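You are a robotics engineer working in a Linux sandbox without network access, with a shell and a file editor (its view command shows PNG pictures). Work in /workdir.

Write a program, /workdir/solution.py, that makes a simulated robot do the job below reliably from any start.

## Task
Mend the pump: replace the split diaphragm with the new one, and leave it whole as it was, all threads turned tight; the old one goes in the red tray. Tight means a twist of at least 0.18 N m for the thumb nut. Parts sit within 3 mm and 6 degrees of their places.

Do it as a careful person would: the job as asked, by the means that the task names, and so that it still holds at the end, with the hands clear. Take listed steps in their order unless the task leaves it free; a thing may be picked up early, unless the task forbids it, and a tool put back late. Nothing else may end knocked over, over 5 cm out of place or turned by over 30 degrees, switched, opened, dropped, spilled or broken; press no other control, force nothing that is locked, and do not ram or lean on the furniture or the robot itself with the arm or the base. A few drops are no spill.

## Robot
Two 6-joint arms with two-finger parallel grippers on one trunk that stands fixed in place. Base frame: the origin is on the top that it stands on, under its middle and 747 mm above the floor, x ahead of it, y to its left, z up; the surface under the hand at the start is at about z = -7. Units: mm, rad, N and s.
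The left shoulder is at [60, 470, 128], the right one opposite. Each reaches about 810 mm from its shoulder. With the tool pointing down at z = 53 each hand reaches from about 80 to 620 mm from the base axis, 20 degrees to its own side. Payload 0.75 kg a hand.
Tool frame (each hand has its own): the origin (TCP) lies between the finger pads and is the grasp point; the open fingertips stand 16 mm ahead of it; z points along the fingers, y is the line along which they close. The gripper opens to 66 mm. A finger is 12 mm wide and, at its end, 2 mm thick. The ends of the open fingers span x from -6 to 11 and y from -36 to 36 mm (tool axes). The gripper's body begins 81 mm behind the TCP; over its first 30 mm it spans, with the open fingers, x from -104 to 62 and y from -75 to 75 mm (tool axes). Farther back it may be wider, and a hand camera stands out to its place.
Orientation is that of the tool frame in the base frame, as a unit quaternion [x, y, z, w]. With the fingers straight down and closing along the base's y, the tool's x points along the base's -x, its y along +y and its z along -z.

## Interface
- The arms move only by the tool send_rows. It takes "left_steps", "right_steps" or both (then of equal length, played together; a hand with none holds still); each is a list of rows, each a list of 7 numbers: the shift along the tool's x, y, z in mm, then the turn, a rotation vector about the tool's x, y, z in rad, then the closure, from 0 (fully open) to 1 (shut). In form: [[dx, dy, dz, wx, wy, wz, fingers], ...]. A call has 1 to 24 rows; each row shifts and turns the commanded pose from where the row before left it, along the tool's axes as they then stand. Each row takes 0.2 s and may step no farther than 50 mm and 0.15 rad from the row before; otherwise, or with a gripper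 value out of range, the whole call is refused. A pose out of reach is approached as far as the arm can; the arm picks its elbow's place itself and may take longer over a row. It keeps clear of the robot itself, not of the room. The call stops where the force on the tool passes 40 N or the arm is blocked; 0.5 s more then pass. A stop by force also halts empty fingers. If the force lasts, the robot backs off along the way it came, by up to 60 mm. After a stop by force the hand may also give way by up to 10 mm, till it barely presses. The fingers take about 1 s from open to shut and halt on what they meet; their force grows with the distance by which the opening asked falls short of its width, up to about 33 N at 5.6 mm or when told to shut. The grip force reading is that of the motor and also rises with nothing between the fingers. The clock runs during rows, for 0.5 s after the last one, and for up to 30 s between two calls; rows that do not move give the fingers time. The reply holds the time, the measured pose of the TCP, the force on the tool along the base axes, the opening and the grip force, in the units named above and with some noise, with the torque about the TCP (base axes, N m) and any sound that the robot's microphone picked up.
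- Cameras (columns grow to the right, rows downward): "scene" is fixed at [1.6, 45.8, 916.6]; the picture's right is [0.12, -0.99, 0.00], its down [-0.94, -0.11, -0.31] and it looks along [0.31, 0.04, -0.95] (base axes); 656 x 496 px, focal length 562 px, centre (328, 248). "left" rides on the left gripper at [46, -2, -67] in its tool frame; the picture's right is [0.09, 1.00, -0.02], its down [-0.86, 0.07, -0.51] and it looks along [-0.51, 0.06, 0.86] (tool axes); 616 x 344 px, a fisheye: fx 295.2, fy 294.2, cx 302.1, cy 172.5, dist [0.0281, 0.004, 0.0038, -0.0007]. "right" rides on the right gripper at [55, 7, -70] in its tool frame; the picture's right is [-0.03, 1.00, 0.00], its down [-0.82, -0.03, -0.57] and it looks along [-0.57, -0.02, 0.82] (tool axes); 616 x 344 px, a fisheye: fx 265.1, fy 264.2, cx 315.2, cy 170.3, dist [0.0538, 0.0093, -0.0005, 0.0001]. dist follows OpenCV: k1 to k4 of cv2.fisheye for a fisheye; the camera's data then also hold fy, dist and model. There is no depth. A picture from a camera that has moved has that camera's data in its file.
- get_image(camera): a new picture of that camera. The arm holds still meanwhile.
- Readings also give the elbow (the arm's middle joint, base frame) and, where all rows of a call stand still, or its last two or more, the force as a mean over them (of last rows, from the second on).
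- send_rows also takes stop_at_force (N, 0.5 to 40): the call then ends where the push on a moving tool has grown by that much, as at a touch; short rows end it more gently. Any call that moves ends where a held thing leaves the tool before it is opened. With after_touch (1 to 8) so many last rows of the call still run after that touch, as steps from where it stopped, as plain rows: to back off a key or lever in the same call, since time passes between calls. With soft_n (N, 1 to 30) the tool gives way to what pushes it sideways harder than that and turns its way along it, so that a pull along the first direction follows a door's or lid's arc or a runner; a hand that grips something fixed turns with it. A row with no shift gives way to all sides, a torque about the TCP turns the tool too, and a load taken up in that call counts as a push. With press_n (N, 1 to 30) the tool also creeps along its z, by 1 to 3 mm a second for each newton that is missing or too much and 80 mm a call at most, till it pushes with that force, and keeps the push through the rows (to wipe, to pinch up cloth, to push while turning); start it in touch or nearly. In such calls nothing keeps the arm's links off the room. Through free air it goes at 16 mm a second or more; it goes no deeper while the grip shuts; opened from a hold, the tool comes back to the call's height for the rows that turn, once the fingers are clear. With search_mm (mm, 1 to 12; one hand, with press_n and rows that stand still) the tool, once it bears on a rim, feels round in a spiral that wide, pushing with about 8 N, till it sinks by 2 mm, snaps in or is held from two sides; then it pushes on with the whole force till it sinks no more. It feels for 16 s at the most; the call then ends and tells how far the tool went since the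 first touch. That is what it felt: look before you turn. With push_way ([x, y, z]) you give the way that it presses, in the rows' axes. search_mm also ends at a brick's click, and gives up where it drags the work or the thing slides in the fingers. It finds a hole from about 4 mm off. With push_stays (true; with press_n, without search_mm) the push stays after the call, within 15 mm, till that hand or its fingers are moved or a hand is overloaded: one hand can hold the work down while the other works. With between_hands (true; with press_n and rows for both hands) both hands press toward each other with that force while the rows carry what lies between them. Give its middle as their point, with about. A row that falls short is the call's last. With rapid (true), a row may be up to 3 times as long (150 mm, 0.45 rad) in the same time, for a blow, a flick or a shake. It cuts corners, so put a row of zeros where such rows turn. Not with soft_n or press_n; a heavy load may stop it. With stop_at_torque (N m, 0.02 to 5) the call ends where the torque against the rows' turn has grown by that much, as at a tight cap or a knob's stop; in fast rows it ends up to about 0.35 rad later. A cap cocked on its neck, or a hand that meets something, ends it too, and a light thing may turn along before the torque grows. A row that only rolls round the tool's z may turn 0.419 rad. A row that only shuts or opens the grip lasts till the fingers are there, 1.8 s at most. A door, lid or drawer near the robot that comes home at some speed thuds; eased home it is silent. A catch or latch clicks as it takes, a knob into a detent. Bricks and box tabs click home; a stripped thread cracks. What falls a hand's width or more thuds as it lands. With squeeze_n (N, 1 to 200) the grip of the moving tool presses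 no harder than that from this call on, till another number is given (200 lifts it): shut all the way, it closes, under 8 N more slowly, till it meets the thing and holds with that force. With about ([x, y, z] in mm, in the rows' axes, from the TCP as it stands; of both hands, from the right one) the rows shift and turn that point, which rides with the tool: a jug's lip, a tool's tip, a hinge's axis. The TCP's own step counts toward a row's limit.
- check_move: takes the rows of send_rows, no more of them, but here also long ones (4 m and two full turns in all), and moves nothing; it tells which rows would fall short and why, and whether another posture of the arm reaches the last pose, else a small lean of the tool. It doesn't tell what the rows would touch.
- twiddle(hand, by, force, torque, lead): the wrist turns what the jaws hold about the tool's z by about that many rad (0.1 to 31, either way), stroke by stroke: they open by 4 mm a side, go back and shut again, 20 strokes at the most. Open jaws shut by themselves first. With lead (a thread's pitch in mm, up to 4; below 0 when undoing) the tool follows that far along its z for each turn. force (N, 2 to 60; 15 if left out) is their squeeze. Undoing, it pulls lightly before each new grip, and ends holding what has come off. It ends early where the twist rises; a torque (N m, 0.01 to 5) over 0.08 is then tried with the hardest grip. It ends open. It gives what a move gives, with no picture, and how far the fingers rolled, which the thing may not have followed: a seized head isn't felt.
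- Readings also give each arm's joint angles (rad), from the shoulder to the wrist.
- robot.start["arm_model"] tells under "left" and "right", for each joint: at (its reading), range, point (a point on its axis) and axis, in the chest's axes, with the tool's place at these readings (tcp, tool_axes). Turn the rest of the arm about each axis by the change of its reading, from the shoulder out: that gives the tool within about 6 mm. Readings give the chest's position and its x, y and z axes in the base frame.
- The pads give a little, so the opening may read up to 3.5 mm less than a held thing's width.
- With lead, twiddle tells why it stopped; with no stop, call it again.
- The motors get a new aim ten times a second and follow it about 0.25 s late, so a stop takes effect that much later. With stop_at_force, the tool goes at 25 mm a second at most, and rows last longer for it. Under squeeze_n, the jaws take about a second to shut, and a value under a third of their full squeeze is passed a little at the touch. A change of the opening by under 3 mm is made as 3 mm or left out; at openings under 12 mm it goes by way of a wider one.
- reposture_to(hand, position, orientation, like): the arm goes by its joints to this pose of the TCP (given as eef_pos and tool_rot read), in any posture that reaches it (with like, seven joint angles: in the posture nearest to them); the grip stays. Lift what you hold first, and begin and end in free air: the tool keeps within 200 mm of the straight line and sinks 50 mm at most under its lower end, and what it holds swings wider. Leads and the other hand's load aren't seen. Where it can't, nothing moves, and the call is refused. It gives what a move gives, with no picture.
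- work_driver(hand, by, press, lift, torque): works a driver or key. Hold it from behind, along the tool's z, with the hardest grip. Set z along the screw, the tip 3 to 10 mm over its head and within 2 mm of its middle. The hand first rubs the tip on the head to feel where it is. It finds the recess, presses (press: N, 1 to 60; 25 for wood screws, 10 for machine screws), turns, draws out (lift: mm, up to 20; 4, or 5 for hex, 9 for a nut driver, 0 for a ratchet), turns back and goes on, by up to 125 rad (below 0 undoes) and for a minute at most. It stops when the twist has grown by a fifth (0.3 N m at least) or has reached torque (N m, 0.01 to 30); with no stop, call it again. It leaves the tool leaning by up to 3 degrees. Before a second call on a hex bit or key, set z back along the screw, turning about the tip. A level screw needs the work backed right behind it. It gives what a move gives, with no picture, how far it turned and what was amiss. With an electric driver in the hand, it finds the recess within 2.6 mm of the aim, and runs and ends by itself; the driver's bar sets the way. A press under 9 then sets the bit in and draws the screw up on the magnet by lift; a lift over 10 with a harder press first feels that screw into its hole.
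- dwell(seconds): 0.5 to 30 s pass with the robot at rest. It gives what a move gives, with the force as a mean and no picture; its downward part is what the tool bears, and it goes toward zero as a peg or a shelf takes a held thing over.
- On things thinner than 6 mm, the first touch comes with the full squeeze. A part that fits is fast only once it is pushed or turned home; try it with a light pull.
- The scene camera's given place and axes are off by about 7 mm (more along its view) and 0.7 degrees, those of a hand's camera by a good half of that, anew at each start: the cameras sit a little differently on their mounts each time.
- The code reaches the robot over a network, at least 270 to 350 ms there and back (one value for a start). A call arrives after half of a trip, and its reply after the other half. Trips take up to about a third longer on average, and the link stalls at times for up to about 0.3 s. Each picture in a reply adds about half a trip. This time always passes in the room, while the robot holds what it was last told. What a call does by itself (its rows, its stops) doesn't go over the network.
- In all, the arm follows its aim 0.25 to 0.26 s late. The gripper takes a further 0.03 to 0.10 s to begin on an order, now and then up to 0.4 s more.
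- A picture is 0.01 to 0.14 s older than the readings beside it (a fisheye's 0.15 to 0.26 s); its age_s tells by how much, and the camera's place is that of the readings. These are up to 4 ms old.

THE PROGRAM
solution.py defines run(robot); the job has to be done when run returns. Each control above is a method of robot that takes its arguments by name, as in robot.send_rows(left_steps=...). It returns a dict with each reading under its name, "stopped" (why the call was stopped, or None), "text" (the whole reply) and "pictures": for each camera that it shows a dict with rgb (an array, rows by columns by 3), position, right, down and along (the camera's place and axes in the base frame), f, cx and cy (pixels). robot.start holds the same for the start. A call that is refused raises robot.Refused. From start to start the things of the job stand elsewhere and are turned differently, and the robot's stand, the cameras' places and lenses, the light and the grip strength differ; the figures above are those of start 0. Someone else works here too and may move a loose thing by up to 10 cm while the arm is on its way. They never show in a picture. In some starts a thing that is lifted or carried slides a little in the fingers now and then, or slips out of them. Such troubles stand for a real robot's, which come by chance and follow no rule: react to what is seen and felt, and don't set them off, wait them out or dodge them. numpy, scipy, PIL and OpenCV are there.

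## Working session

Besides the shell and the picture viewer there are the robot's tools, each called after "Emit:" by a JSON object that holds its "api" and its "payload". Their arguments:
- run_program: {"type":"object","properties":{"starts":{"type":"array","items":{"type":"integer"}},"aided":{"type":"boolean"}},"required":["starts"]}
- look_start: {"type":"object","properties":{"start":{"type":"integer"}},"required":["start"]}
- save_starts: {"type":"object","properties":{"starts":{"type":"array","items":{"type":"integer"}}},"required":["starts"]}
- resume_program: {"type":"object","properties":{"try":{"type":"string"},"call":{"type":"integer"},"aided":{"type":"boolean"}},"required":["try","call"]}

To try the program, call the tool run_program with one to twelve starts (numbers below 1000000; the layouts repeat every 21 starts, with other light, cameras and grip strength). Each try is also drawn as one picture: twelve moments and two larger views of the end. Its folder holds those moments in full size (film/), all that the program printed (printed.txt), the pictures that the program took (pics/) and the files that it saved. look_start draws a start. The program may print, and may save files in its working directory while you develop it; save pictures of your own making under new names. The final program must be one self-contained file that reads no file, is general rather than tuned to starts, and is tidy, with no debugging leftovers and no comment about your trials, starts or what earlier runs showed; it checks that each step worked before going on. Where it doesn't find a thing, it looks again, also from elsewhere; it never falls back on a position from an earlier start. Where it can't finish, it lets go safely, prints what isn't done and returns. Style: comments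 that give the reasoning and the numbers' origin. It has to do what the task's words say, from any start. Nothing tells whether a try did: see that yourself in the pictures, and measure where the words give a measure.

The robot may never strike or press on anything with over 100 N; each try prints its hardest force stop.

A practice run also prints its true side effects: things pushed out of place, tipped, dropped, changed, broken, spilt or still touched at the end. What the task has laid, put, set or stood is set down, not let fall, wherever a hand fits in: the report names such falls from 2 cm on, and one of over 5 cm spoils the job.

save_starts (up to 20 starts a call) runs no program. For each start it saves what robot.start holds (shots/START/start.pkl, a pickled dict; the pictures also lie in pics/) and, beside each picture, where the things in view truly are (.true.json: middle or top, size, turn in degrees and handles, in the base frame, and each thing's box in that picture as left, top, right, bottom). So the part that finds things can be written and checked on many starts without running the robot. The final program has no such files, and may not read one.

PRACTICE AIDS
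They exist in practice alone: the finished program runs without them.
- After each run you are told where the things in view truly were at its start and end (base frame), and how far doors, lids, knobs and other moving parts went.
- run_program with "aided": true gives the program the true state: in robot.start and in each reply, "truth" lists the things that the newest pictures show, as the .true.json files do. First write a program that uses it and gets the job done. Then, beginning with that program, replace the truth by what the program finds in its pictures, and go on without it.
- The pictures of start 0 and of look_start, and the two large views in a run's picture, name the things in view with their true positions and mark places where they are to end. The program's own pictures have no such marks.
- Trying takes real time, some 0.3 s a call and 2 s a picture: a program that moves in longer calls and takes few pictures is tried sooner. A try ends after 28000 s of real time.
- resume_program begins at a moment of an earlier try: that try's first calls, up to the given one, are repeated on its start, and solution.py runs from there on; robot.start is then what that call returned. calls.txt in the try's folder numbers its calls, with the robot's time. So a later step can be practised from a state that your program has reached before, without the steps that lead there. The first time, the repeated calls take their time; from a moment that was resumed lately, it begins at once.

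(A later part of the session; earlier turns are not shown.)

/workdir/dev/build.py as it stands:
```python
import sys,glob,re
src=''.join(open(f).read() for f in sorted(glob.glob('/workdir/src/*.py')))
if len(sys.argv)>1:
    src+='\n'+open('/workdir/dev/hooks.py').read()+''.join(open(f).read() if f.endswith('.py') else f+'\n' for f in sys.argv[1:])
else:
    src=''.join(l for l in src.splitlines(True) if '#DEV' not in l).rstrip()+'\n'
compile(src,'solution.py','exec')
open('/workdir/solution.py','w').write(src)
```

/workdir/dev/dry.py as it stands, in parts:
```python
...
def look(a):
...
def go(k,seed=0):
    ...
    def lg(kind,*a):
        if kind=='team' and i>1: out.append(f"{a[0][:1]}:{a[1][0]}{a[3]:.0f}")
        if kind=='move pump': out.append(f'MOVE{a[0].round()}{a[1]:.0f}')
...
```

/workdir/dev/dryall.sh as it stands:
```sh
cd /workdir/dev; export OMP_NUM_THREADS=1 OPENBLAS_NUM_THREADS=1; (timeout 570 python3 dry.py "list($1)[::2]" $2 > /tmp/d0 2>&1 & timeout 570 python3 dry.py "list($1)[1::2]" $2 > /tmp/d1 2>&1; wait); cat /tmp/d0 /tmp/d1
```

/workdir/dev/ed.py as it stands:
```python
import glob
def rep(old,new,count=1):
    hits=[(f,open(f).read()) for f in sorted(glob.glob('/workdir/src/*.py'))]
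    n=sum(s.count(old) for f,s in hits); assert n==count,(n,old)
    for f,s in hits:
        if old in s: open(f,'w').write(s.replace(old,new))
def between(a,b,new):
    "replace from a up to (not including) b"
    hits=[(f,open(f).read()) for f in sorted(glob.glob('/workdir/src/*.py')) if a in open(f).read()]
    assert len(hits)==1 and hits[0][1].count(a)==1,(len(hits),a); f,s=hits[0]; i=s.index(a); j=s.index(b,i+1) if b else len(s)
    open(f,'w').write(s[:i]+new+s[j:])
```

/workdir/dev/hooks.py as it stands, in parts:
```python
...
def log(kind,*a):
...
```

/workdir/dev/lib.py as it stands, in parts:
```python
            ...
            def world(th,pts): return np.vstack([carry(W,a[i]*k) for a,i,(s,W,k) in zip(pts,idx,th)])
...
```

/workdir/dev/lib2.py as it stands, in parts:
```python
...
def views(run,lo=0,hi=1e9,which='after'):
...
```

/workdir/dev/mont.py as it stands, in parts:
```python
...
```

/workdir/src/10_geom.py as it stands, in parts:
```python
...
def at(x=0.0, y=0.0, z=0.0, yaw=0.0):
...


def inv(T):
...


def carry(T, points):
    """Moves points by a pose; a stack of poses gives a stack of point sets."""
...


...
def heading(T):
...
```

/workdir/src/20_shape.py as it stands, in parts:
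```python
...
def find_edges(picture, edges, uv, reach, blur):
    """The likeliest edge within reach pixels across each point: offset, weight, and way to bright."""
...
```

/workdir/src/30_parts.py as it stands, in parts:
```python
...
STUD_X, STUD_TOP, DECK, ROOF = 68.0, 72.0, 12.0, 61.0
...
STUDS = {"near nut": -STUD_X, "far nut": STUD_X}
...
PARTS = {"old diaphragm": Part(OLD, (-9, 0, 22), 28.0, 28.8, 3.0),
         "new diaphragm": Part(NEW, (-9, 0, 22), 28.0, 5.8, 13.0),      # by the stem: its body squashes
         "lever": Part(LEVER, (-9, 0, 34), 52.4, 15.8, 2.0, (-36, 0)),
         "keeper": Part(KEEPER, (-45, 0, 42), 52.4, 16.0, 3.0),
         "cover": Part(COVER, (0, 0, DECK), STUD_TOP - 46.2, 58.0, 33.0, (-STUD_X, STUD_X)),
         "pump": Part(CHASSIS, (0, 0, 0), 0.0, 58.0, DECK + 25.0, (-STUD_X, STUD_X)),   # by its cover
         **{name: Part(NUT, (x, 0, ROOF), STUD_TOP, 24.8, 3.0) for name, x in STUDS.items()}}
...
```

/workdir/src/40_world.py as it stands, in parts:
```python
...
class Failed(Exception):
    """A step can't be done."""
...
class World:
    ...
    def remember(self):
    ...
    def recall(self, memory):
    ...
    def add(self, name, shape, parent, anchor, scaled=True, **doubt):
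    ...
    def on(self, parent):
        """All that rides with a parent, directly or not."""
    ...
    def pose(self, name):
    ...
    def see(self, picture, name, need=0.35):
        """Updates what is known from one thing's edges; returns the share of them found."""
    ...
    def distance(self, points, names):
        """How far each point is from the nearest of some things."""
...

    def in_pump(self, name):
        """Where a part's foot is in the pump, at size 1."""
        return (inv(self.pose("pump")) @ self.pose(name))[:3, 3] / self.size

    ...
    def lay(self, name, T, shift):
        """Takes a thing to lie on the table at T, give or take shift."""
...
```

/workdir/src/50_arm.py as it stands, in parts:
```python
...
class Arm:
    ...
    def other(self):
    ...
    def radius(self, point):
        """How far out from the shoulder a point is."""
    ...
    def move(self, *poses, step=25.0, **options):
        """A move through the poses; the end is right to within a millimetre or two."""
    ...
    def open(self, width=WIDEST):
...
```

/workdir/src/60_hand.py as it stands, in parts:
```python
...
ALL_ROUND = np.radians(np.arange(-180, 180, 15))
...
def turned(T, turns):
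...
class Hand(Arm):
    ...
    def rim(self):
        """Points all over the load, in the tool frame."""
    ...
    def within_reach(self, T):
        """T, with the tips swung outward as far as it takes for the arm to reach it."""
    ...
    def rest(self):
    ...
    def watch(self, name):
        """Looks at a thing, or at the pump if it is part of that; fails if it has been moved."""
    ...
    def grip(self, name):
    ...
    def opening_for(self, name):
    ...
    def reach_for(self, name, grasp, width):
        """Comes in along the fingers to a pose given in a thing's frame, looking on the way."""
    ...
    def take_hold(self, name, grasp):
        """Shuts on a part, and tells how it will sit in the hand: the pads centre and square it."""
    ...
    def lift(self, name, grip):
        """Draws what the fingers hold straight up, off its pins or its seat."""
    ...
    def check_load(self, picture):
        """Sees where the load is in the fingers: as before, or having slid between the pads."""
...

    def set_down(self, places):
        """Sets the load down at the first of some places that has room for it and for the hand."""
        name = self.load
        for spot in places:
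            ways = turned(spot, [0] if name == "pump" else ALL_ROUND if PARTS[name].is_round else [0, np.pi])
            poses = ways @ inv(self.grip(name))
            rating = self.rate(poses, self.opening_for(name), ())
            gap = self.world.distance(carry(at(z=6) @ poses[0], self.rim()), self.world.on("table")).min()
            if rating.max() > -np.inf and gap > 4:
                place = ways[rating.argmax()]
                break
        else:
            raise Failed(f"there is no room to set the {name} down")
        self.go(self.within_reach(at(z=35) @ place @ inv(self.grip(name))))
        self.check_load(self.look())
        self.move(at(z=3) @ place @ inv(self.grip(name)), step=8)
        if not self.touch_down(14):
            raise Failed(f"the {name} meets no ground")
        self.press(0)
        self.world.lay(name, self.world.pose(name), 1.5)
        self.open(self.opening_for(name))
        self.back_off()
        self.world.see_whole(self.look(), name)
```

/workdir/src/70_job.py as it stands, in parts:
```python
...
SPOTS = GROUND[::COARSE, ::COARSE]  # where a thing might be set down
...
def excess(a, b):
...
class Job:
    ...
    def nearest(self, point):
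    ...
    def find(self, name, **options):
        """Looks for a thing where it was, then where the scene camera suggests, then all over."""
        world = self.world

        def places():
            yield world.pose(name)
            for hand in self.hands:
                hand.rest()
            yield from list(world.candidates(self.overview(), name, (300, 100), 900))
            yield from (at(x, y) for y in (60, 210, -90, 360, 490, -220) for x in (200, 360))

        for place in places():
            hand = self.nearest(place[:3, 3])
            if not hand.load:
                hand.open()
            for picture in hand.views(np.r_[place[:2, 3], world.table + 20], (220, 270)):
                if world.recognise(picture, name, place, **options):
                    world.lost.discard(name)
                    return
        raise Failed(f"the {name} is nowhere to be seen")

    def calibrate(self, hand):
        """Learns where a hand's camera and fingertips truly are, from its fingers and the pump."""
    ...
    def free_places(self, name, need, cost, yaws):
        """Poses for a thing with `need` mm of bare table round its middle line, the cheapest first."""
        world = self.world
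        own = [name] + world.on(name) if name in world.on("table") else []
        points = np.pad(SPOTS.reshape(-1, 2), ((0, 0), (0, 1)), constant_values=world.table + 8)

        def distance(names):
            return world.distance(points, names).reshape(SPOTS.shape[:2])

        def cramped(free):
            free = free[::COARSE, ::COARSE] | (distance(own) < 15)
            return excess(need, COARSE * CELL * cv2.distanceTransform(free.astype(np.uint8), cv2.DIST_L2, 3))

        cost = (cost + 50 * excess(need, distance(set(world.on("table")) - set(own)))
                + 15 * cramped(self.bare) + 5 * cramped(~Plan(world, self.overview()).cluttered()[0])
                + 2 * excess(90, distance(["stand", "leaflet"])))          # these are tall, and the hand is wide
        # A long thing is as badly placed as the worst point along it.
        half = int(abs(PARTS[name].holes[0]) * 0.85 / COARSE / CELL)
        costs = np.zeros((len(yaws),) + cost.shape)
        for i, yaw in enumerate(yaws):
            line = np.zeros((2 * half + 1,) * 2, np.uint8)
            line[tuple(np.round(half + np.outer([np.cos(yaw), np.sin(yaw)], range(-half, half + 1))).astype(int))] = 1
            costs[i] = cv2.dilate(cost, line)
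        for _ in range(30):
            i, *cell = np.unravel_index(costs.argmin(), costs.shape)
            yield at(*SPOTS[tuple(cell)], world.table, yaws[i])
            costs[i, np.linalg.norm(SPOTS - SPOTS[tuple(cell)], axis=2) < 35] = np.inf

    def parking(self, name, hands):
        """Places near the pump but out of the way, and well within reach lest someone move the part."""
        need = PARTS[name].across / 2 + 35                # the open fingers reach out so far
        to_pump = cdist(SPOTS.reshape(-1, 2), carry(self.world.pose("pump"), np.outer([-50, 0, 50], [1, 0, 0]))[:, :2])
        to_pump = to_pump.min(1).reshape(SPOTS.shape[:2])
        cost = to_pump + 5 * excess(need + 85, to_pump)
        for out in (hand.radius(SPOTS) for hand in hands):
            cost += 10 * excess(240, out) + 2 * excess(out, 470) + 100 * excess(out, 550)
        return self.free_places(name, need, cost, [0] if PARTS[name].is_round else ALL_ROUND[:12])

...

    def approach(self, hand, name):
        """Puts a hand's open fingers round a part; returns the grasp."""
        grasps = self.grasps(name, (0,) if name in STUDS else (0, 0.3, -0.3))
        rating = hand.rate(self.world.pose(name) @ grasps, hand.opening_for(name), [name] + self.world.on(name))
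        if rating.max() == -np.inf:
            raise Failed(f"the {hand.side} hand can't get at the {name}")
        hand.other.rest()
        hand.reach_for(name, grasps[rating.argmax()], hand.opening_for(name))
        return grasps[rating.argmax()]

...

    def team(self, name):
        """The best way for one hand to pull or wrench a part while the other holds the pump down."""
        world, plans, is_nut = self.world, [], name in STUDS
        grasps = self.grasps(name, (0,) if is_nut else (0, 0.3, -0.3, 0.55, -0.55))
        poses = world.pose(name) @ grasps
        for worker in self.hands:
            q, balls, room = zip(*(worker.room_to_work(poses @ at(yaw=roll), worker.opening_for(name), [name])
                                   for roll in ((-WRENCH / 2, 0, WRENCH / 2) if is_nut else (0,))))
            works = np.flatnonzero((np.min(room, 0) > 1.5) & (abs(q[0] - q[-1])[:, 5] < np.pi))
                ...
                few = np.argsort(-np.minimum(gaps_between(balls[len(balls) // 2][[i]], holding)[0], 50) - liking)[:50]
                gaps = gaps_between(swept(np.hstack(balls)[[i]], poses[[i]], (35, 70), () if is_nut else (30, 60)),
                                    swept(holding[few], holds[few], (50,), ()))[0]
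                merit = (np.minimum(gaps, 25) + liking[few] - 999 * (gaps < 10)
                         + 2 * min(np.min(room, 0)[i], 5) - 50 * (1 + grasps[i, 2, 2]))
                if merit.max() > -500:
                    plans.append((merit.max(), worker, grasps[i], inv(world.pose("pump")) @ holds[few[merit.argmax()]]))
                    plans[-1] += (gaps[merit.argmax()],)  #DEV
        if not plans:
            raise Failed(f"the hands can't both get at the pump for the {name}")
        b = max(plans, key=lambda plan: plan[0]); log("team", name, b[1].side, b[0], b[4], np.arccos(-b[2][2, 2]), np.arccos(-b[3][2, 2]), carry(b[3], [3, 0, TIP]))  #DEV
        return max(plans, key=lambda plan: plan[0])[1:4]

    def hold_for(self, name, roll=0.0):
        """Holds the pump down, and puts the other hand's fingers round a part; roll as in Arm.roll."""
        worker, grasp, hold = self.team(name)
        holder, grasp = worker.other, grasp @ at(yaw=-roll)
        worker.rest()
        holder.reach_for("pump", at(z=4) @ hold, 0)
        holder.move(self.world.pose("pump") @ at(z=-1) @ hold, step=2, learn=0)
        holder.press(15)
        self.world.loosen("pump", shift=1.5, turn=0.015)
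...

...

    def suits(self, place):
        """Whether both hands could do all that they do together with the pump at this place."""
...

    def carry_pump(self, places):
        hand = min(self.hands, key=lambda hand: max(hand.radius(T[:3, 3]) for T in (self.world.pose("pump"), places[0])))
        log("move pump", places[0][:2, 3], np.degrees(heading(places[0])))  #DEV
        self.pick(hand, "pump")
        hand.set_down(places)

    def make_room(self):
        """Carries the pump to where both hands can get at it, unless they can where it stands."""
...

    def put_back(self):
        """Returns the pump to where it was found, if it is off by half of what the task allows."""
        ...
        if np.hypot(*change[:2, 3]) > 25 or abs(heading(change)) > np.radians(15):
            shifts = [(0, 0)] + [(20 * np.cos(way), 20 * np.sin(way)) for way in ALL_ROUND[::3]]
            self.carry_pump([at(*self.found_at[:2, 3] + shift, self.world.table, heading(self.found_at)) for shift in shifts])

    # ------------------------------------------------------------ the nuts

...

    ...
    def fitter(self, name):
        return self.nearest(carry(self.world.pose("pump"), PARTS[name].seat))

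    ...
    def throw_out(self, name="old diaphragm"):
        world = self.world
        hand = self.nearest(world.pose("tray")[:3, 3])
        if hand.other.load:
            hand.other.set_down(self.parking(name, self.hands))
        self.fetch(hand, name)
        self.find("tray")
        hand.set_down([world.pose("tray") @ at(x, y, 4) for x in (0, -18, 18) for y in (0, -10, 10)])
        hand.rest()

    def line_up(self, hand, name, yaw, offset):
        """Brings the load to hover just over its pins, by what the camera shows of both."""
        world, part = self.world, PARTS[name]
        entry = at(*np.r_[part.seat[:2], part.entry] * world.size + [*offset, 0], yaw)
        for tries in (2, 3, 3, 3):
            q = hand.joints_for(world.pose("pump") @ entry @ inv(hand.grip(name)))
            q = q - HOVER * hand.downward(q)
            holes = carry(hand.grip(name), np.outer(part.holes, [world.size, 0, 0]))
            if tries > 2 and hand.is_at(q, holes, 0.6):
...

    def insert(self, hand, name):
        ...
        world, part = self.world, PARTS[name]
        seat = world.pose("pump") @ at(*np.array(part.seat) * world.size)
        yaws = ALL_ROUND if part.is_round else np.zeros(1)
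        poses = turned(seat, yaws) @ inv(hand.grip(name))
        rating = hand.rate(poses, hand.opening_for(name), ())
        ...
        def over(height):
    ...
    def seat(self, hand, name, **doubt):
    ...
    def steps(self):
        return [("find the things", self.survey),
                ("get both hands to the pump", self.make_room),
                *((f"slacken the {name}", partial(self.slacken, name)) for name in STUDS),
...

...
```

```bash
cd /workdir/dev && python3 - <<'E'
from ed import *
between('''    def approach(self, hand, name):''','''    def team(self''','''    def best_grasp(self, hand, name, goal=None):
        """The handiest grasp of a part, if there is any, that also serves where the part is to go."""
        leans = (0,) if name in STUDS else (0, 0.3, -0.3)
        grasps = self.grasps(name, leans)

        def rate(T):
            return hand.rate(T @ grasps, hand.opening_for(name), [name] + self.world.on(name)).reshape(-1, len(leans))

        rating = rate(self.world.pose(name))
        if goal is not None:
            rating += rate(goal).max(0) if PARTS[name].is_round else rate(goal)
        return grasps[rating.argmax()] if rating.max() > -np.inf else None

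    def approach(self, hand, name, goal=None):
        """Puts a hand's open fingers round a part; returns the grasp."""
        grasp = self.best_grasp(hand, name, goal)
        if grasp is None:
            raise Failed(f"the {hand.side} hand can't get at the {name}")
        hand.other.rest()
        hand.reach_for(name, grasp, hand.opening_for(name))
        return grasp

    def pick(self, hand, name, goal=None):
        hand.lift(name, hand.take_hold(name, self.approach(hand, name, goal)))

    def fetch(self, hand, name, goal):
        """Gets a loose part into a hand; what that can't get at, the other hand passes over."""
        if self.best_grasp(hand, name, goal) is None:
            helper = hand.other if self.best_grasp(hand, name) is None else hand
            self.pick(helper, name)
            helper.set_down(self.parking(name, {hand, helper}))
        self.pick(hand, name, goal)

''')
rep("2 * excess(out, 470) + 100 * excess(out, 550)","2 * excess(out, 470) + 10 * excess(out, 550) + 99 * excess(out, 630)")
between('''        hand = self.nearest(world.pose("tray")[:3, 3])''','''    def line_up''','''        self.find("tray")
        places = [world.pose("tray") @ at(x, y, 4) for x in (0, -18, 18) for y in (0, -10, 10)]
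        hand = next((hand for hand in self.hands if hand.load), None)
        if hand and hand.choose_place(places) is None:
            hand.set_down(self.parking(name, self.hands))
        if not (hand and hand.load):
            hand = self.nearest(places[0][:3, 3])
            self.fetch(hand, name, places[0])
        hand.other.rest()
        hand.set_down(places, "tray")

''')
rep("self.fetch(hand, name)\n","self.fetch(hand, name, self.world.seat(name))\n")
rep('''self.pick(hand, "pump")''','''self.pick(hand, "pump", places[0])''')
rep('''    def in_pump(self''','''    def seat(self, name):
        return self.pose("pump") @ at(*np.multiply(PARTS[name].seat, self.size))

    def in_pump(self''')
rep('''        seat = world.pose("pump") @ at(*np.array(part.seat) * world.size)\n''','')
rep("turned(seat, yaws)","turned(world.seat(name), yaws)")
rep('''carry(self.world.pose("pump"), PARTS[name].seat))''','''self.world.seat(name)[:3, 3])''')
between('''    def set_down(self, places):''','''        self.move(at(z=3) @ place''','''    def choose_place(self, places):
        """The first of some places that has room for the load and for the hand, if any has."""
        name = self.load
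        for spot in places:
            ways = turned(spot, [0] if name == "pump" else ALL_ROUND if PARTS[name].is_round else [0, np.pi])
            poses = ways @ inv(self.grip(name))
            rating = self.rate(poses, self.opening_for(name), ())
            gap = self.world.distance(carry(at(z=6) @ poses[0], self.rim()), self.world.on("table")).min()
            if rating.max() > -np.inf and gap > 4:
                return ways[rating.argmax()]
        return None

    def set_down(self, places, into=None):
        name, place = self.load, self.choose_place(places)
        if place is None:
            raise Failed(f"there is no room to set the {name} down")
        self.go(self.within_reach(at(z=35) @ place @ inv(self.grip(name))))
        if into:
            self.watch(into)
        else:
            self.check_load(self.look())
''')
E
cat > t3.py <<'E'
from dry import *
job=go(4); w=job.world
for n in w.on('table'): print(n,w.pose(n)[:2,3],np.degrees(heading(w.pose(n))).round())
lib2.log=lambda k,*a:print(k,a)
for n in ('cover','near nut','far nut','lever','keeper'):
    w.things.pop(n)
    try: job.team('old diaphragm'); print('ok without',n)
    except Failed: pass
E
python3 t3.py
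```

```text
4 [330.  84.] -82 n:l18 f:r27 k:l24 FAIL take the old diaphragm out: the hands can't both get at the pump for the old diaphragm team<hold_for<take_off 255 68 26s
stand [0. 0.] 0.0
leaflet [426. 218.] -82.0
tray [382. -90.] -66.0
new diaphragm [356. 334.] -90.0
lever [152.  24.] -60.0
keeper [206.  42.] -75.0
cover [134. 186.] -105.0
pump [330.  84.] -82.0
near nut [230. 228.] -60.0
far nut [194. 102.] -75.0
old diaphragm [328.68  93.41] -82.0
team ('old diaphragm', 'left', np.float64(3.439972746644523), np.float64(12.159777584197975), np.float64(0.5500000000000003), np.float64(0.8), array([-35.91, -15.84,  12.67]))
ok without keeper
```

```bash
cd /workdir/dev && python3 - <<'E'
from ed import *
rep('''0.0, 58.0, DECK + 25.0, (-STUD_X, STUD_X)),   # by its cover''','''0.0, 58.0, 4.0, (-STUD_X, STUD_X)),''')
rep('''        worker, grasp, hold = self.team(name)
        holder, grasp = worker.other, grasp @ at(yaw=-roll)
''','''        self.make_room({name: ()})
        worker, grasp, hold = self.team(name)
        holder, grasp = worker.other, grasp @ at(yaw=-roll)
''')
rep('''        if not plans:
            raise Failed(f"the hands can't both get at the pump for the {name}")
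''','''        if not plans:
            return None
''')
between('''    def suits(self, place):''','''    def carry_pump''','''    def suits(self, place, tasks):
        """Whether the hands could team up for each task (a part: those gone before it) at a place."""
        world, memory = self.world, self.world.remember()
        world.lay("pump", place, 1)
        for name, gone in tasks.items():
            world.things = {other: thing for other, thing in world.things.items() if other not in gone}
            plan = self.team(name)
            if plan is None:
                break
        world.recall(memory)
        return plan is not None

''')
between('''    def make_room(self):''','''    def put_back''','''    def make_room(self, tasks):
        """Carries the pump to where both hands can get at it, unless they can where it stands."""
        if not self.suits(self.world.pose("pump"), tasks):
            between_arms = np.linalg.norm(SPOTS - (220, 50), axis=2)
            places = self.free_places("pump", 45, between_arms, np.radians([-60, -75, -45, -20, -90]))
            place = next((place for place in places if self.suits(place, tasks)), None)
            if place is None:
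                raise Failed("there is no place where both hands can get at the pump")
            self.carry_pump([place])

    def get_ready(self):
        self.make_room({"far nut": (), "near nut": (), "keeper": (*STUDS, "cover"), "old diaphragm": ("keeper", "lever")})
        for hand in self.hands:
            if not hand.calibrated:
                self.calibrate(hand)

''')
rep('''("get both hands to the pump", self.make_room)''','''("get both hands to the pump", self.get_ready)''')
s=open('dry.py').read()
s=s.replace('''if kind=='team' and i>1: out.append(f"{a[0][:1]}:{a[1][0]}{a[3]:.0f}")''','''if kind=='team' and sys._getframe(2).f_code.co_name=='hold_for': out.append(f"{a[0][:1]}:{a[1][0]}{a[3]:.0f}/{a[2]:.0f}")''')
open('dry.py','w').write(s)
E
cd .. && python3 dev/build.py "MAXFAIL=2" && bash dev/dryall.sh "[2,4,5,6,7,15,16,17]" 2>&1 | cut -c1-250
```

```text
2 [228.  40.] -82 n:l26/13 f:r31/12 k:l24/18 o:l11/2 n:l26/13 f:r30/12 601 138 49s
5 [338.  94.] -86 MOVE[218.  48.]-45 n:l28/15 f:r28/15 k:l24/18 o:l31/17 n:l28/15 f:r28/15 MOVE[338.  94.]-86 606 149 50s
7 [278.  62.] -102 MOVE[218.  48.]-45 n:l25/15 f:r25/15 k:l27/20 o:l30/17 n:l25/15 f:r25/15 MOVE[278.  62.]-102 613 149 51s
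16 [280.  50.] -94 n:l21/8 f:r29/11 k:l28/16 o:l14/6 n:l21/9 f:r25/11 600 139 43s
4 [330.  84.] -82 n:l18/5 f:r27/13 k:l24/14 MOVE[260.  48.]-90 o:r20/12 n:l26/12 f:r36/11 MOVE[330.  84.]-82 FAIL put the pump back: the left hand can't get at the pump approach<pick<carry_pump<put_back 583 144 46s
6 [358.  64.] -82 n:l16/4 f:r26/13 k:l25/16 MOVE[284.  60.]-90 o:r22/8 n:l30/12 f:r30/12 MOVE[358.  64.]-82 628 149 45s
15 [342.  74.] -154 MOVE[218.  48.]-45 FAIL get both hands to the pump: the left hand can't get at the pump approach<pick<carry_pump<make_room<get_ready 29 9 19s
17 [220.  56.] -74 n:l32/13 f:r25/13 k:l28/22 o:l17/13 n:l32/13 f:r25/13 629 144 47s
```

```bash
cd /workdir/dev && python3 - <<'E'
from ed import *
between('''    def carry_pump(self, places):''','''    def get_ready''','''    def carry_pump(self, places, tasks):
        """Takes the pump to the first of some places that a hand can bring it to and that suits."""
        for place in places:
            ends = np.array([self.world.pose("pump"), place])[:, :3, 3]
            able = [hand for hand in self.hands if self.best_grasp(hand, "pump", place) is not None]
            if able and self.suits(place, tasks):
                hand = min(able, key=lambda hand: hand.radius(ends).max())
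                log("move pump", place[:2, 3], np.degrees(heading(place)))  #DEV
                self.calibrate(hand)
                self.pick(hand, "pump", place)
                return hand.set_down([place])
        raise Failed("there is no place to carry the pump to")

    def make_room(self, tasks):
        """Carries the pump to where both hands can get at it, unless they can where it stands."""
        if not self.suits(self.world.pose("pump"), tasks):
            between_arms = np.linalg.norm(SPOTS - (220, 50), axis=2)
            yaws = np.radians([-60, -75, -45, -20, -90, -160])
            self.carry_pump(self.free_places("pump", 45, between_arms, yaws), tasks)

''')
rep('''            if not hand.calibrated:
                self.calibrate(hand)
''','''            self.calibrate(hand)
''')
rep('''        world = self.world
        hand.other.rest()
        hand.open(30)
''','''        world = self.world
        if hand.calibrated:
            return
        hand.other.rest()
        hand.open(30)
''')
rep('''        for name, gone in tasks.items():
            world.things = {other: thing for other, thing in world.things.items() if other not in gone}
            plan = self.team(name)
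            if plan is None:
                break
        world.recall(memory)
        return plan is not None
''','''        able = True
        for name, gone in tasks.items():
            world.things = {other: thing for other, thing in world.things.items() if other not in gone}
            able = able and self.team(name) is not None
        world.recall(memory)
        return able
''')
between('''            shifts = [(0, 0)] + [(20 *''','''    # ------------------------------------------------------------ the nuts''','''            shifts = [(0, 0)] + [(22 * np.cos(way), 22 * np.sin(way)) for way in ALL_ROUND[::3]]
            self.carry_pump([at(*self.found_at[:2, 3] + shift, self.world.table, heading(self.found_at) + turn)
                             for turn in (0, -0.22, 0.22) for shift in shifts], {})

''')
rep("for _ in range(30):\n            i, *cell","for _ in range(50):\n            i, *cell")
E
cd .. && python3 dev/build.py "MAXFAIL=2" && bash dev/dryall.sh "[4,15]" 2>&1 | cut -c1-250
```

```text
4 [330.  84.] -82 n:l18/5 f:r27/13 k:l24/14 MOVE[260.  48.]-90 o:r20/12 n:l26/12 f:r36/11 FAIL put the pump back: there is no place to carry the pump to carry_pump<put_back 583 144 44s
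15 [342.  74.] -154 FAIL get both hands to the pump: there is no place to carry the pump to carry_pump<make_room<get_ready 29 9 11s
```

Emit:
{"api": "run_program", "payload": {"starts": [0,1,17,9], "aided": true}}

```text
start 0: the program ran to its end; ended at 865 s after 388 calls; force stops 0; side effects: none; picture: runs/037_start0/film.png
truly, at the start (base frame, mm): air pump middle [225.0, 37.0, 27.0], turned -74.0 degrees; pump cover middle [226.0, 32.0, 27.0], turned -74.0 degrees; new diaphragm middle [301.0, 301.0, 4.0], turned 143.0 degrees; thumb nut middle [208.0, 93.0, 57.0], turned -32.0 degrees; thumb nut middle [244.0, -30.0, 58.0], turned -79.0 degrees; scrap top [379.0, -33.0, -3.0], turned 60.0 degrees; red tray middle [379.0, -33.0, 3.0], turned 60.0 degrees; air pump leaflet middle [590.0, 83.0, 126.0], turned -101.0 degrees; spares board middle [410.0, 329.0, -3.0], turned -56.0 degrees; teal t-shirt middle [294.0, -407.0, 28.0], its own corners (two of the hem, then the upper outer ends) [[305.0, -472.0, -6.0], [270.0, -411.0, -6.0], [329.0, -307.0, -6.0], [338.0, -393.0, -6.0]], the middle of its top edge [319.0, -397.0, 70.0], 17% lying open
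truly, at the end (base frame, mm): air pump middle [218.0, 33.0, 27.0], turned -70.0 degrees; magnet arm middle [77.0, 199.0, 0.0], turned -135.0 degrees; pump cover middle [310.0, 179.0, 16.0], turned -45.0 degrees; new diaphragm middle [301.0, 301.0, 4.0], turned 143.0 degrees; arm keeper middle [99.0, 149.0, 0.0], turned 90.0 degrees; thumb nut middle [149.0, 199.0, -1.0], turned -136.0 degrees; thumb nut middle [202.0, -154.0, -1.0], turned 119.0 degrees; split diaphragm middle [201.0, 246.0, 4.0], turned 43.0 degrees; scrap top [379.0, -33.0, -3.0], turned 60.0 degrees; spares board middle [410.0, 329.0, -3.0], turned -56.0 degrees; teal t-shirt middle [294.0, -407.0, 28.0], its own corners (two of the hem, then the upper outer ends) [[305.0, -472.0, -6.0], [270.0, -411.0, -6.0], [329.0, -307.0, -6.0], [338.0, -393.0, -6.0]], the middle of its top edge [319.0, -397.0, 70.0], 17% lying open; red tray middle [379.0, -33.0, 3.0], turned 60.0 degrees; temple leaflet middle [153.0, -945.0, 126.0], turned -103.0 degrees; air pump leaflet middle [590.0, 83.0, 126.0], turned -101.0 degrees; sponge filter leaflet middle [352.0, -992.0, 126.0], turned -103.0 degrees; orange towel middle [527.0, 546.0, 14.0], its own corners [[439.0, 575.0, -6.0], [459.0, 478.0, -6.0], [515.0, 425.0, -4.0], [634.0, 597.0, -6.0]], 23% lying open
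369 the tray is not where it was
388 the old diaphragm is not where it was
halted

start 1: the program ran to its end; ended at 702 s after 341 calls; force stops 0; side effects: none; picture: runs/037_start1/film.png
truly, at the start (base frame, mm): air pump middle [193.0, 204.0, 32.0], turned -52.0 degrees; pump cover middle [197.0, 199.0, 33.0], turned -52.0 degrees; new diaphragm middle [204.0, 479.0, 8.0], turned 135.0 degrees; thumb nut middle [156.0, 252.0, 63.0], turned 58.0 degrees; thumb nut middle [238.0, 146.0, 65.0], turned 143.0 degrees; scrap top [213.0, -28.0, 1.0], turned 173.0 degrees; red tray middle [213.0, -28.0, 7.0], turned 173.0 degrees; air pump leaflet middle [472.0, 240.0, 130.0], turned -103.0 degrees; spares board middle [309.0, 401.0, 1.0], turned -122.0 degrees; teal t-shirt middle [290.0, -323.0, 32.0], its own corners (two of the hem, then the upper outer ends) [[311.0, -385.0, -2.0], [267.0, -331.0, -2.0], [307.0, -219.0, -2.0], [331.0, -301.0, -2.0]], the middle of its top edge [313.0, -309.0, 74.0], 17% lying open
truly, at the end (base frame, mm): air pump middle [166.0, 82.0, 32.0], turned -19.0 degrees; magnet arm middle [162.0, 83.0, 37.0], turned -19.0 degrees; pump cover middle [-40.0, 257.0, 21.0], turned -29.0 degrees; new diaphragm middle [204.0, 479.0, 8.0], turned 135.0 degrees; arm keeper middle [130.0, 94.0, 46.0], turned -19.0 degrees; thumb nut middle [83.0, 224.0, 3.0], turned -167.0 degrees; thumb nut middle [7.0, 156.0, 3.0], turned 15.0 degrees; split diaphragm middle [163.0, 82.0, 30.0], turned -19.0 degrees; scrap top [213.0, -28.0, 1.0], turned 173.0 degrees; red tray middle [213.0, -28.0, 7.0], turned 173.0 degrees; orange towel middle [356.0, 655.0, 18.0], its own corners [[264.0, 670.0, -2.0], [300.0,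 577.0, -2.0], [365.0, 535.0, 0.0], [452.0, 724.0, -2.0]], 23% lying open; spares board middle [309.0, 401.0, 1.0], turned -122.0 degrees; air pump leaflet middle [472.0, 240.0, 130.0], turned -103.0 degrees; teal t-shirt middle [290.0, -323.0, 32.0], its own corners (two of the hem, then the upper outer ends) [[311.0, -385.0, -2.0], [267.0, -331.0, -2.0], [307.0, -219.0, -2.0], [331.0, -301.0, -2.0]], the middle of its top edge [313.0, -309.0, 74.0], 17% lying open
329 the pump is not where it was
341 the pump is not where it was
halted

start 17: the program ran to its end; ended at 840 s after 379 calls; force stops 0; side effects: ap worn is still touched; picture: runs/037_start17/film.png
truly, at the start (base frame, mm): air pump middle [215.0, 65.0, 35.0], turned -72.0 degrees; pump cover middle [217.0, 59.0, 36.0], turned -72.0 degrees; new diaphragm middle [313.0, 370.0, 9.0], turned -102.0 degrees; thumb nut middle [195.0, 127.0, 68.0], turned -72.0 degrees; thumb nut middle [239.0, -8.0, 69.0], turned -131.0 degrees; scrap top [356.0, -136.0, 1.0], turned -80.0 degrees; red tray middle [356.0, -136.0, 8.0], turned -80.0 degrees; spares board middle [251.0, 265.0, 2.0], turned -19.0 degrees; air pump leaflet middle [548.0, 44.0, 130.0], turned -96.0 degrees; teal t-shirt middle [432.0, -432.0, 33.0], its own corners (two of the hem, then the upper outer ends) [[459.0, -491.0, -1.0], [410.0, -443.0, -1.0], [439.0, -326.0, -1.0], [470.0, -407.0, -1.0]], the middle of its top edge [453.0, -416.0, 74.0], 17% lying open
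truly, at the end (base frame, mm): air pump middle [217.0, 67.0, 35.0], turned -72.0 degrees; magnet arm middle [358.0, 205.0, 5.0], turned -60.0 degrees; pump cover middle [34.0, 152.0, 23.0], turned -45.0 degrees; new diaphragm middle [313.0, 370.0, 9.0], turned -102.0 degrees; arm keeper middle [321.0, 158.0, 5.0], turned 121.0 degrees; thumb nut middle [100.0, 192.0, 4.0], turned 164.0 degrees; thumb nut middle [129.0, -145.0, 4.0], turned -149.0 degrees; split diaphragm middle [345.0, 101.0, 9.0], turned 90.0 degrees; scrap top [356.0, -136.0, 1.0], turned -80.0 degrees; spares board middle [251.0, 265.0, 2.0], turned -19.0 degrees; air pump leaflet middle [548.0, 44.0, 130.0], turned -96.0 degrees; red tray middle [356.0, -136.0, 8.0], turned -80.0 degrees; orange towel middle [401.0, 548.0, 19.0], its own corners [[308.0, 553.0, -1.0], [353.0, 465.0, -2.0], [422.0, 429.0, 0.0], [491.0, 626.0, -2.0]], 23% lying open
356 the tray is not where it was
379 the fingers have missed the old diaphragm
halted

start 9: the program ran to its end; ended at 871 s after 389 calls; force stops 0; side effects: none; picture: runs/037_start9/film.png
truly, at the start (base frame, mm): air pump middle [159.0, 75.0, 36.0], turned -80.0 degrees; pump cover middle [160.0, 69.0, 36.0], turned -80.0 degrees; new diaphragm middle [195.0, 264.0, 18.0], turned 99.0 degrees; thumb nut middle [147.0, 140.0, 69.0], turned -80.0 degrees; thumb nut middle [172.0, -2.0, 70.0], turned -153.0 degrees; scrap top [257.0, -109.0, 1.0], turned 35.0 degrees; air pump leaflet middle [468.0, 150.0, 130.0], turned -78.0 degrees; red tray middle [257.0, -109.0, 8.0], turned 35.0 degrees; spares board middle [210.0, 258.0, 2.0], turned -104.0 degrees; orange towel middle [297.0, 515.0, 19.0], its own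 corners [[204.0, 517.0, -2.0], [252.0, 430.0, -2.0], [322.0, 397.0, 0.0], [383.0, 597.0, -2.0]], 23% lying open; teal t-shirt middle [368.0, -463.0, 32.0], its own corners (two of the hem, then the upper outer ends) [[397.0, -521.0, -1.0], [346.0, -474.0, -1.0], [370.0, -357.0, -1.0], [405.0, -436.0, -2.0]], the middle of its top edge [388.0, -446.0, 74.0], 17% lying open
truly, at the end (base frame, mm): air pump middle [155.0, 73.0, 36.0], turned -78.0 degrees; magnet arm middle [0.0, 204.0, 5.0], turned -135.0 degrees; pump cover middle [300.0, 118.0, 24.0], turned -90.0 degrees; new diaphragm middle [195.0, 264.0, 18.0], turned 99.0 degrees; arm keeper middle [74.0, 223.0, 5.0], turned 73.0 degrees; thumb nut middle [24.0, 150.0, 4.0], turned 120.0 degrees; thumb nut middle [373.0, -241.0, 4.0], turned 60.0 degrees; split diaphragm middle [-28.0, 109.0, 10.0], turned -46.0 degrees; scrap top [257.0, -109.0, 1.0], turned 35.0 degrees; orange towel middle [297.0, 515.0, 19.0], its own corners [[204.0, 517.0, -2.0], [252.0, 430.0, -2.0], [322.0, 397.0, 0.0], [383.0, 597.0, -2.0]], 23% lying open; spares board middle [210.0, 258.0, 2.0], turned -104.0 degrees; red tray middle [257.0, -109.0, 8.0], turned 35.0 degrees
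369 the tray is not where it was
389 the old diaphragm is not where it was
halted
```

```bash
cd /workdir; cat > dev/l.sh <<'E'
#!/bin/bash
# log lines lo..hi of a run
awk -v a=$2 -v b=$3 '$1>=a && $1<=b' /workdir/runs/$1/out.txt | grep -vE "${4:-  miss|# gap|settle}" | sed -E 's/ tilt 0 yaw.*//; s/ tilt 0.0//; s/ s [01]\.[0-9]+//; s/ in table //' | cut -c1-165
E
chmod +x dev/l.sh; dev/l.sh 037_start0 366 388 | grep -E "see|#"; echo; dev/l.sh 037_start17 368 379| grep -E "see|#|pinch"; echo; dev/l.sh 037_start1 322 341| grep -E "see|#"; python3 dev/mont.py view/a.jpg 3 0.45 runs/037_start0/ov/{0369,0388}.jpg runs/037_start17/ov/{0356,037[2-9]}.jpg runs/037_start1/ov/{0329,0341}.jpg runs/037_start9/ov/0389.jpg
```

```text
369    see old diaphragm 1.00 |u| 0.4 at [380.5 -34.5  42. ] yaw 61.5 tilt 1.1 in left [ 0.5 -0.  18.7] | err [-0.4  0.7  2.4] tilt 1 yaw -134.0
369 # FAILED the tray is not where it was
373    see old diaphragm 0.94 |u| 0.4 at [203.5 243.6  31.9] yaw -120.8 tilt 1.3 in left [ 0.4 -0.  18.8] | err [-0.6  0.9  1.2] tilt 1 yaw 43.0
380    see old diaphragm 0.50 |u| 0.3 at [200.5 247.3  -5. ] yaw -120.5 | err [-0.5  1.3  1.3]
383 # search 0.86 [382. -30.] -122.0
388    see old diaphragm 0.30 |u| 0.9 at [200.5 247.3  -5. ] yaw -120.5 | err [-0.5  1.3  1.3]
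388    see old diaphragm 0.35 |u| 0.3 at [200.3 247.9  -5. ] yaw -120.5 | err [-0.7  1.9  1.4]
388 # search 0.69 [196.5 251.3] -120.51
388    see old diaphragm 0.20 |u| 0.8 at [196.5 251.3  -5.1] yaw -120.5 | err [-4.5  5.3  1.2]
388 # search 0.31 [234.5 237.3] -120.51
388    see old diaphragm 0.12 |u| 1.2 at [234.5 237.3  -5.1] yaw -120.5 | err [33.5 -8.7  1.2]
388 # search 0.26 [248.5 265.3] -120.51
388    see old diaphragm 0.00 |u| 0.0 at [248.5 265.3  -5.1] yaw -120.5 | err [47.5 19.3  1.2]
388 # FAILED the old diaphragm is not where it was
388 ## END t 863.9 cpu 55

370 # search 0.87 [ 356. -140.] -82.0
374    see old diaphragm 0.67 |u| 0.3 at [342.5  97.1  -2.4] yaw -60.0 | err [-1.5 -3.9  0. ]
376    see old diaphragm 0.75 |u| 0.5 at [342.5  97.1  -2.5] yaw -60.0 | err [-1.5 -3.9 -0.1]
379 839.4s r open<pinch 2 [341.1  93.7  16. ] F [-0.7 -0.6 -0.1] Mz 0.03 w 14.4  
379 # FAILED the fingers have missed the old diaphragm
379 ## END t 839.4 cpu 57

322    see pump 0.20 |u| 0.4 at [173.5  78.5  -3.2] yaw 161.0 | err [13.  -5.4 -0.3]
322    see keeper 0.38 |u| 1.2 at [214.   66.2  38.1] yaw 161.9 in pump [-45.   0.  42.] | err [ 84.  -27.8  -1.2]
322    see lever 0.24 |u| 0.3 at [180.3  77.2  30.3] yaw 161.9 in pump [-9.  0. 34.] | err [19.5 -6.2 -0. ]
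322    see pump 0.67 |u| 0.5 at [173.8  79.1  -3.2] yaw -19.5 | err [ 2.2 -0.9 -0.3]
322    see keeper 0.95 |u| 0.3 at [132.   93.9  38.1] yaw -19.5 in pump [-45.   0.  42.] | err [ 2.  -0.1 -1.2]
322    see lever 0.71 |u| 0.3 at [165.4  82.1  30.3] yaw -19.5 in pump [-9.  0. 34.] | err [ 2.2 -0.5 -0. ]
322 ## STEP 8 take the keeper out t 632.3 cpu 34
322 # team keeper left 19.64 30.87 0.3 0.55 [25.6  0.  46.9]
322 # team keeper left 19.64 30.87 0.3 0.55 [25.6  0.  46.9]
327    see pump 0.45 |u| 1.4 at [174.  80.  -3.] yaw -19.3 | err [ 2.4 -0.1 -0.1]
327    see pump 0.45 |u| 1.2 at [174.  80.  -3.] yaw -19.3 | err [ 2.4 -0.1 -0.1]
327 # search 0.3 [176.   80.5] -19.04
327    see pump 0.45 |u| 1.3 at [174.2  80.1  -3. ] yaw -19.3 | err [ 2.6  0.1 -0.1]
327 # search 0.24 [204.   44.5] 92.96
327    see pump 0.06 |u| 3.0 at [204.   44.5  -3.2] yaw 93.0 | err [ 38.3 -43.4  -0.3]
327 # search 0.22 [118.  138.5] 108.96
327    see pump 0.06 |u| 2.6 at [118.  138.5  -3.2] yaw 109.0 | err [-46.1  50.9  -0.3]
329    see pump 0.31 |u| 1.6 at [174.  80.  -3.] yaw -19.3 | err [ 2.4 -0.1 -0.1]
329    see pump 0.31 |u| 1.1 at [174.  80.  -3.] yaw -19.3 | err [ 2.4 -0.1 -0.1]
329 # search 0.24 [184.  96.] -39.25
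329    see pump 0.13 |u| 2.6 at [184.  96.  -3.] yaw -39.3 | err [13.4 17.7 -0.1]
329 # FAILED the pump is not where it was
334    see pump 0.56 |u| 1.9 at [173.6  79.6  -3.1] yaw -19.2 | err [ 2.  -0.5 -0.2]
334 # team keeper left 19.64 30.99 0.3 0.55 [25.6 -0.  46.9]
334 # team keeper left 19.64 30.99 0.3 0.55 [25.6 -0.  46.9]
339    see pump 0.46 |u| 0.9 at [173.6  79.6  -3. ] yaw -19.2 | err [ 2.1 -0.4 -0.1]
339    see pump 0.47 |u| 0.7 at [173.7  79.8  -3. ] yaw -19.2 | err [ 2.1 -0.3 -0.1]
339 # search 0.3 [176.   79.6] -19.22
339    see pump 0.47 |u| 0.9 at [173.9  79.9  -3. ] yaw -19.2 | err [ 2.3 -0.2 -0.1]
339 # search 0.24 [142.  137.6] 84.78
339    see pump 0.04 |u| 3.5 at [142.  137.6  -3.1] yaw 84.8 | err [-24.5  49.7  -0.2]
339 # search 0.23 [200.   43.6] 88.78
339    see pump 0.06 |u| 2.0 at [200.   43.6  -3.1] yaw 88.8 | err [ 33.9 -44.3  -0.2]
341    see pump 0.33 |u| 1.5 at [173.6  79.6  -3. ] yaw -19.2 | err [ 2.1 -0.4 -0.1]
341    see pump 0.34 |u| 1.1 at [173.6  79.6  -3. ] yaw -19.2 | err [ 2.1 -0.4 -0.1]
341 # search 0.23 [184.   95.6] -39.21
341    see pump 0.15 |u| 2.3 at [184.   95.6  -3. ] yaw -39.2 | err [13.4 17.4 -0.1]
341 # search 0.22 [136.  135.6] 116.79
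341    see pump 0.07 |u| 1.9 at [136.  135.6  -3. ] yaw 116.8 | err [-27.3  48.4  -0.1]
341 # FAILED the pump is not where it was
341 ## END t 701.5 cpu 64
```

View /workdir/view/a.jpg

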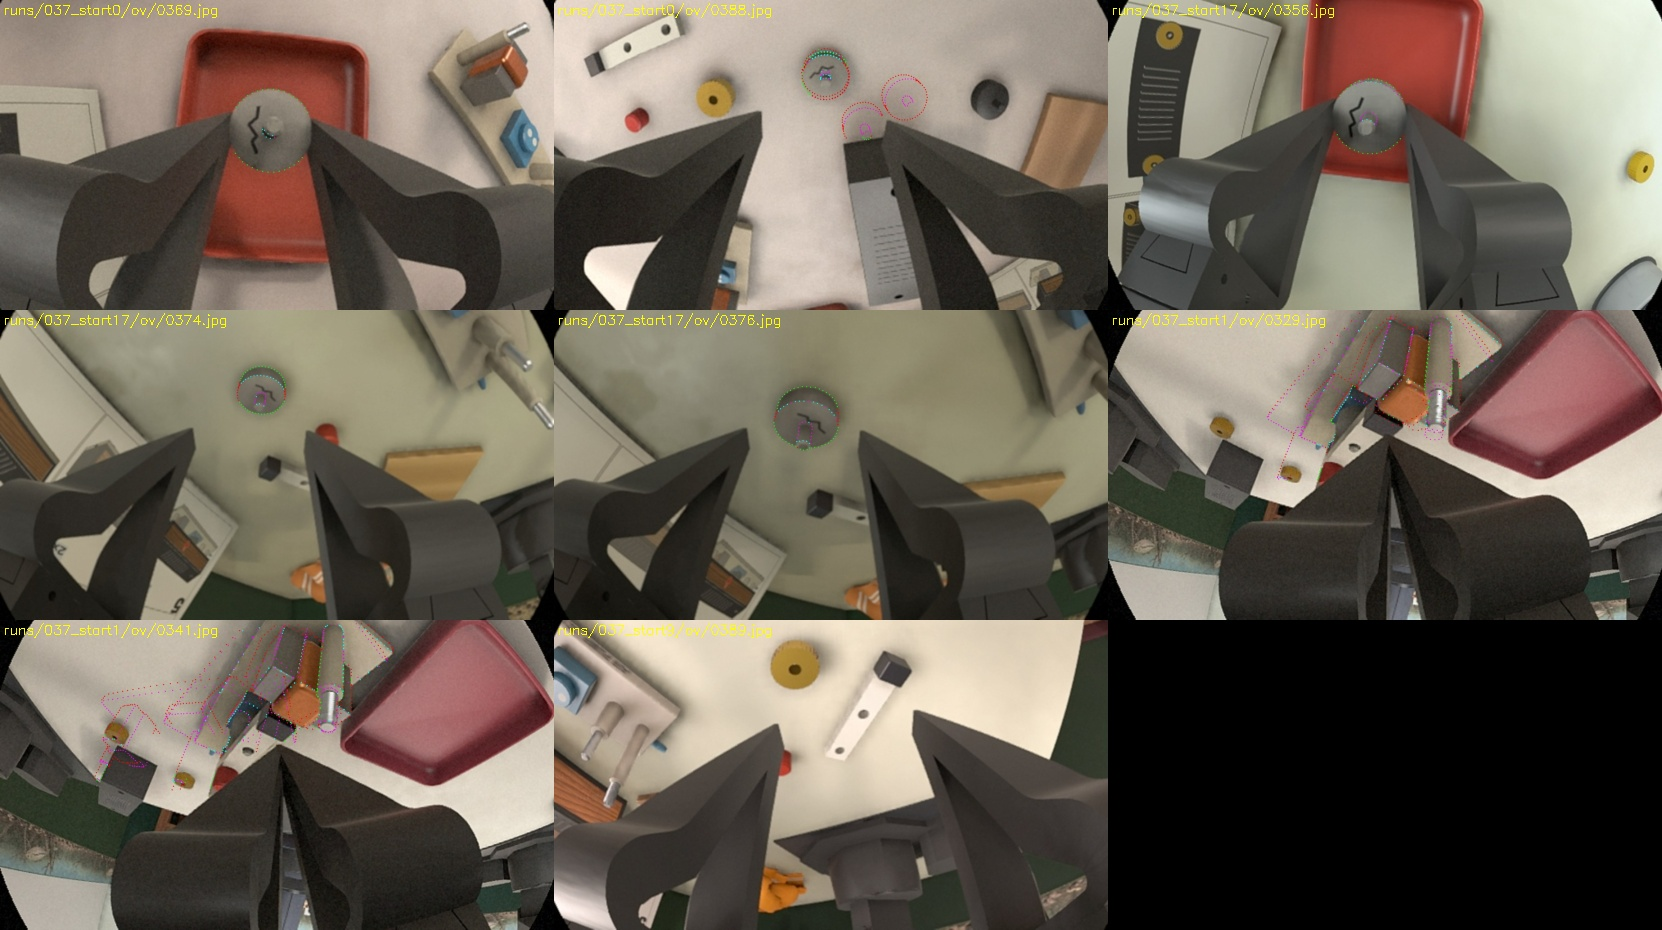

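```bash
cd /workdir/dev; cat > pres.py <<'E'
from lib2 import *
import lib2,re,collections
rng=np.random.default_rng(0); R=collections.defaultdict(list)
def measures(p,w,name):
    p.fits=[]; s=w.see(p,name,9)
    if not p.fits: return None
    e=p.fits[-1]; k=e['known']
    off,wt,_=find_edges(p,dict(e,known=k&False),e['uv'],2,0.8); any_=(wt>0.3)&(abs(off)<1.0); weak=(wt>0.15)&(abs(off)<1.0)
    off,wt,_=find_edges(p,e,e['uv'],2,0.8); pol=(wt>0.15)&(abs(off)<1.2)
    return s,any_[k].mean(),(weak|pol)[k].mean(),pol[k].mean(),weak.mean()
for run in sys.argv[1:]:
    V=views(run,which='before'); want=collections.defaultdict(set)
    for l in open(f'../runs/{run}/out.txt'):
        m=re.match(r'(\d+)\s+see ([a-z ]+) [01]\.',l)
        if m and m[2] not in('fingers','tray'): want[int(m[1])].add(m[2])
    for n,names in want.items():
        if n<20: continue
        p=V[n]; w=p.w
        for name in names:
            if 'nut' in name and w.things[name].parent=='pump' or w.things[name].parent in w.arms: continue
            if name=='cover' and rng.random()<.6: continue
            key=name.split()[-1] if 'nut' in name else name
            m=measures(p,w,name)
            if m: R[key,1].append(m)
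            root='pump' if name in w.on('pump') else name; mem=w.remember()
            for _ in range(3):
                a=rng.uniform(0,6.3); w.lay(root,at(*rng.uniform(22,60)*np.array([np.cos(a),np.sin(a)]))@w.pose(root)@at(yaw=rng.uniform(-.3,.3)*(rng.random()<.5)),rng.choice([1,4]))
                m=measures(p,w,name); w.recall(mem)
                if m: R[key,0].append(m)
for k in sorted(R):
    a=np.array(R[k]); print(k,len(a),*[np.percentile(a[:,i],[0,10,50] if k[1] else [50,90,100]) for i in range(a.shape[1])])
E
python3 pres.py 037_start0 037_start1 037_start17 037_start9
```

```text
('cover', 0) 207 [0.2  0.66 0.95] [0.23 0.69 0.99] [0.28 0.72 1.  ] [0.26 0.69 1.  ] [0.24 0.69 0.99]
('cover', 1) 69 [0.59 0.78 0.92] [0.63 0.84 0.94] [0.8  0.91 0.97] [0.78 0.84 0.96] [0.77 0.86 0.95]
('keeper', 0) 20 [0.   0.1  0.85] [0.   0.28 0.88] [0.   0.45 0.88] [0.   0.45 0.88] [0.   0.33 0.81]
('keeper', 1) 7 [0.7  0.81 0.88] [0.73 0.82 0.95] [0.81 0.86 0.97] [0.81 0.86 0.97] [0.72 0.78 0.91]
('lever', 0) 21 [0.04 0.12 0.22] [0.1  0.31 0.52] [0.2  0.38 0.52] [0.1  0.23 0.52] [0.15 0.34 0.49]
('lever', 1) 7 [0.61 0.7  0.8 ] [0.73 0.76 0.84] [0.74 0.79 0.88] [0.73 0.78 0.85] [0.66 0.69 0.82]
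('nut', 0) 23 [0.   0.   0.73] [0.   0.47 0.83] [0.   0.54 0.87] [0.   0.53 0.87] [0.   0.39 0.72]
('nut', 1) 8 [0.69 0.7  0.74] [0.75 0.76 0.83] [0.79 0.79 0.88] [0.79 0.79 0.88] [0.7 0.7 0.8]
('old diaphragm', 0) 19 [0.   0.09 0.14] [0.   0.09 0.19] [0.   0.15 0.2 ] [0.   0.15 0.19] [0.   0.07 0.24]
('old diaphragm', 1) 6 [0.1  0.2  0.59] [0.19 0.29 0.6 ] [0.59 0.62 0.78] [0.17 0.37 0.71] [0.6  0.61 0.77]
('pump', 0) 114 [0.05 0.2  0.78] [0.12 0.29 0.78] [0.16 0.33 0.83] [0.09 0.28 0.82] [0.12 0.24 0.71]
('pump', 1) 39 [0.31 0.44 0.62] [0.52 0.55 0.73] [0.6  0.65 0.78] [0.43 0.59 0.71] [0.54 0.58 0.64]
```

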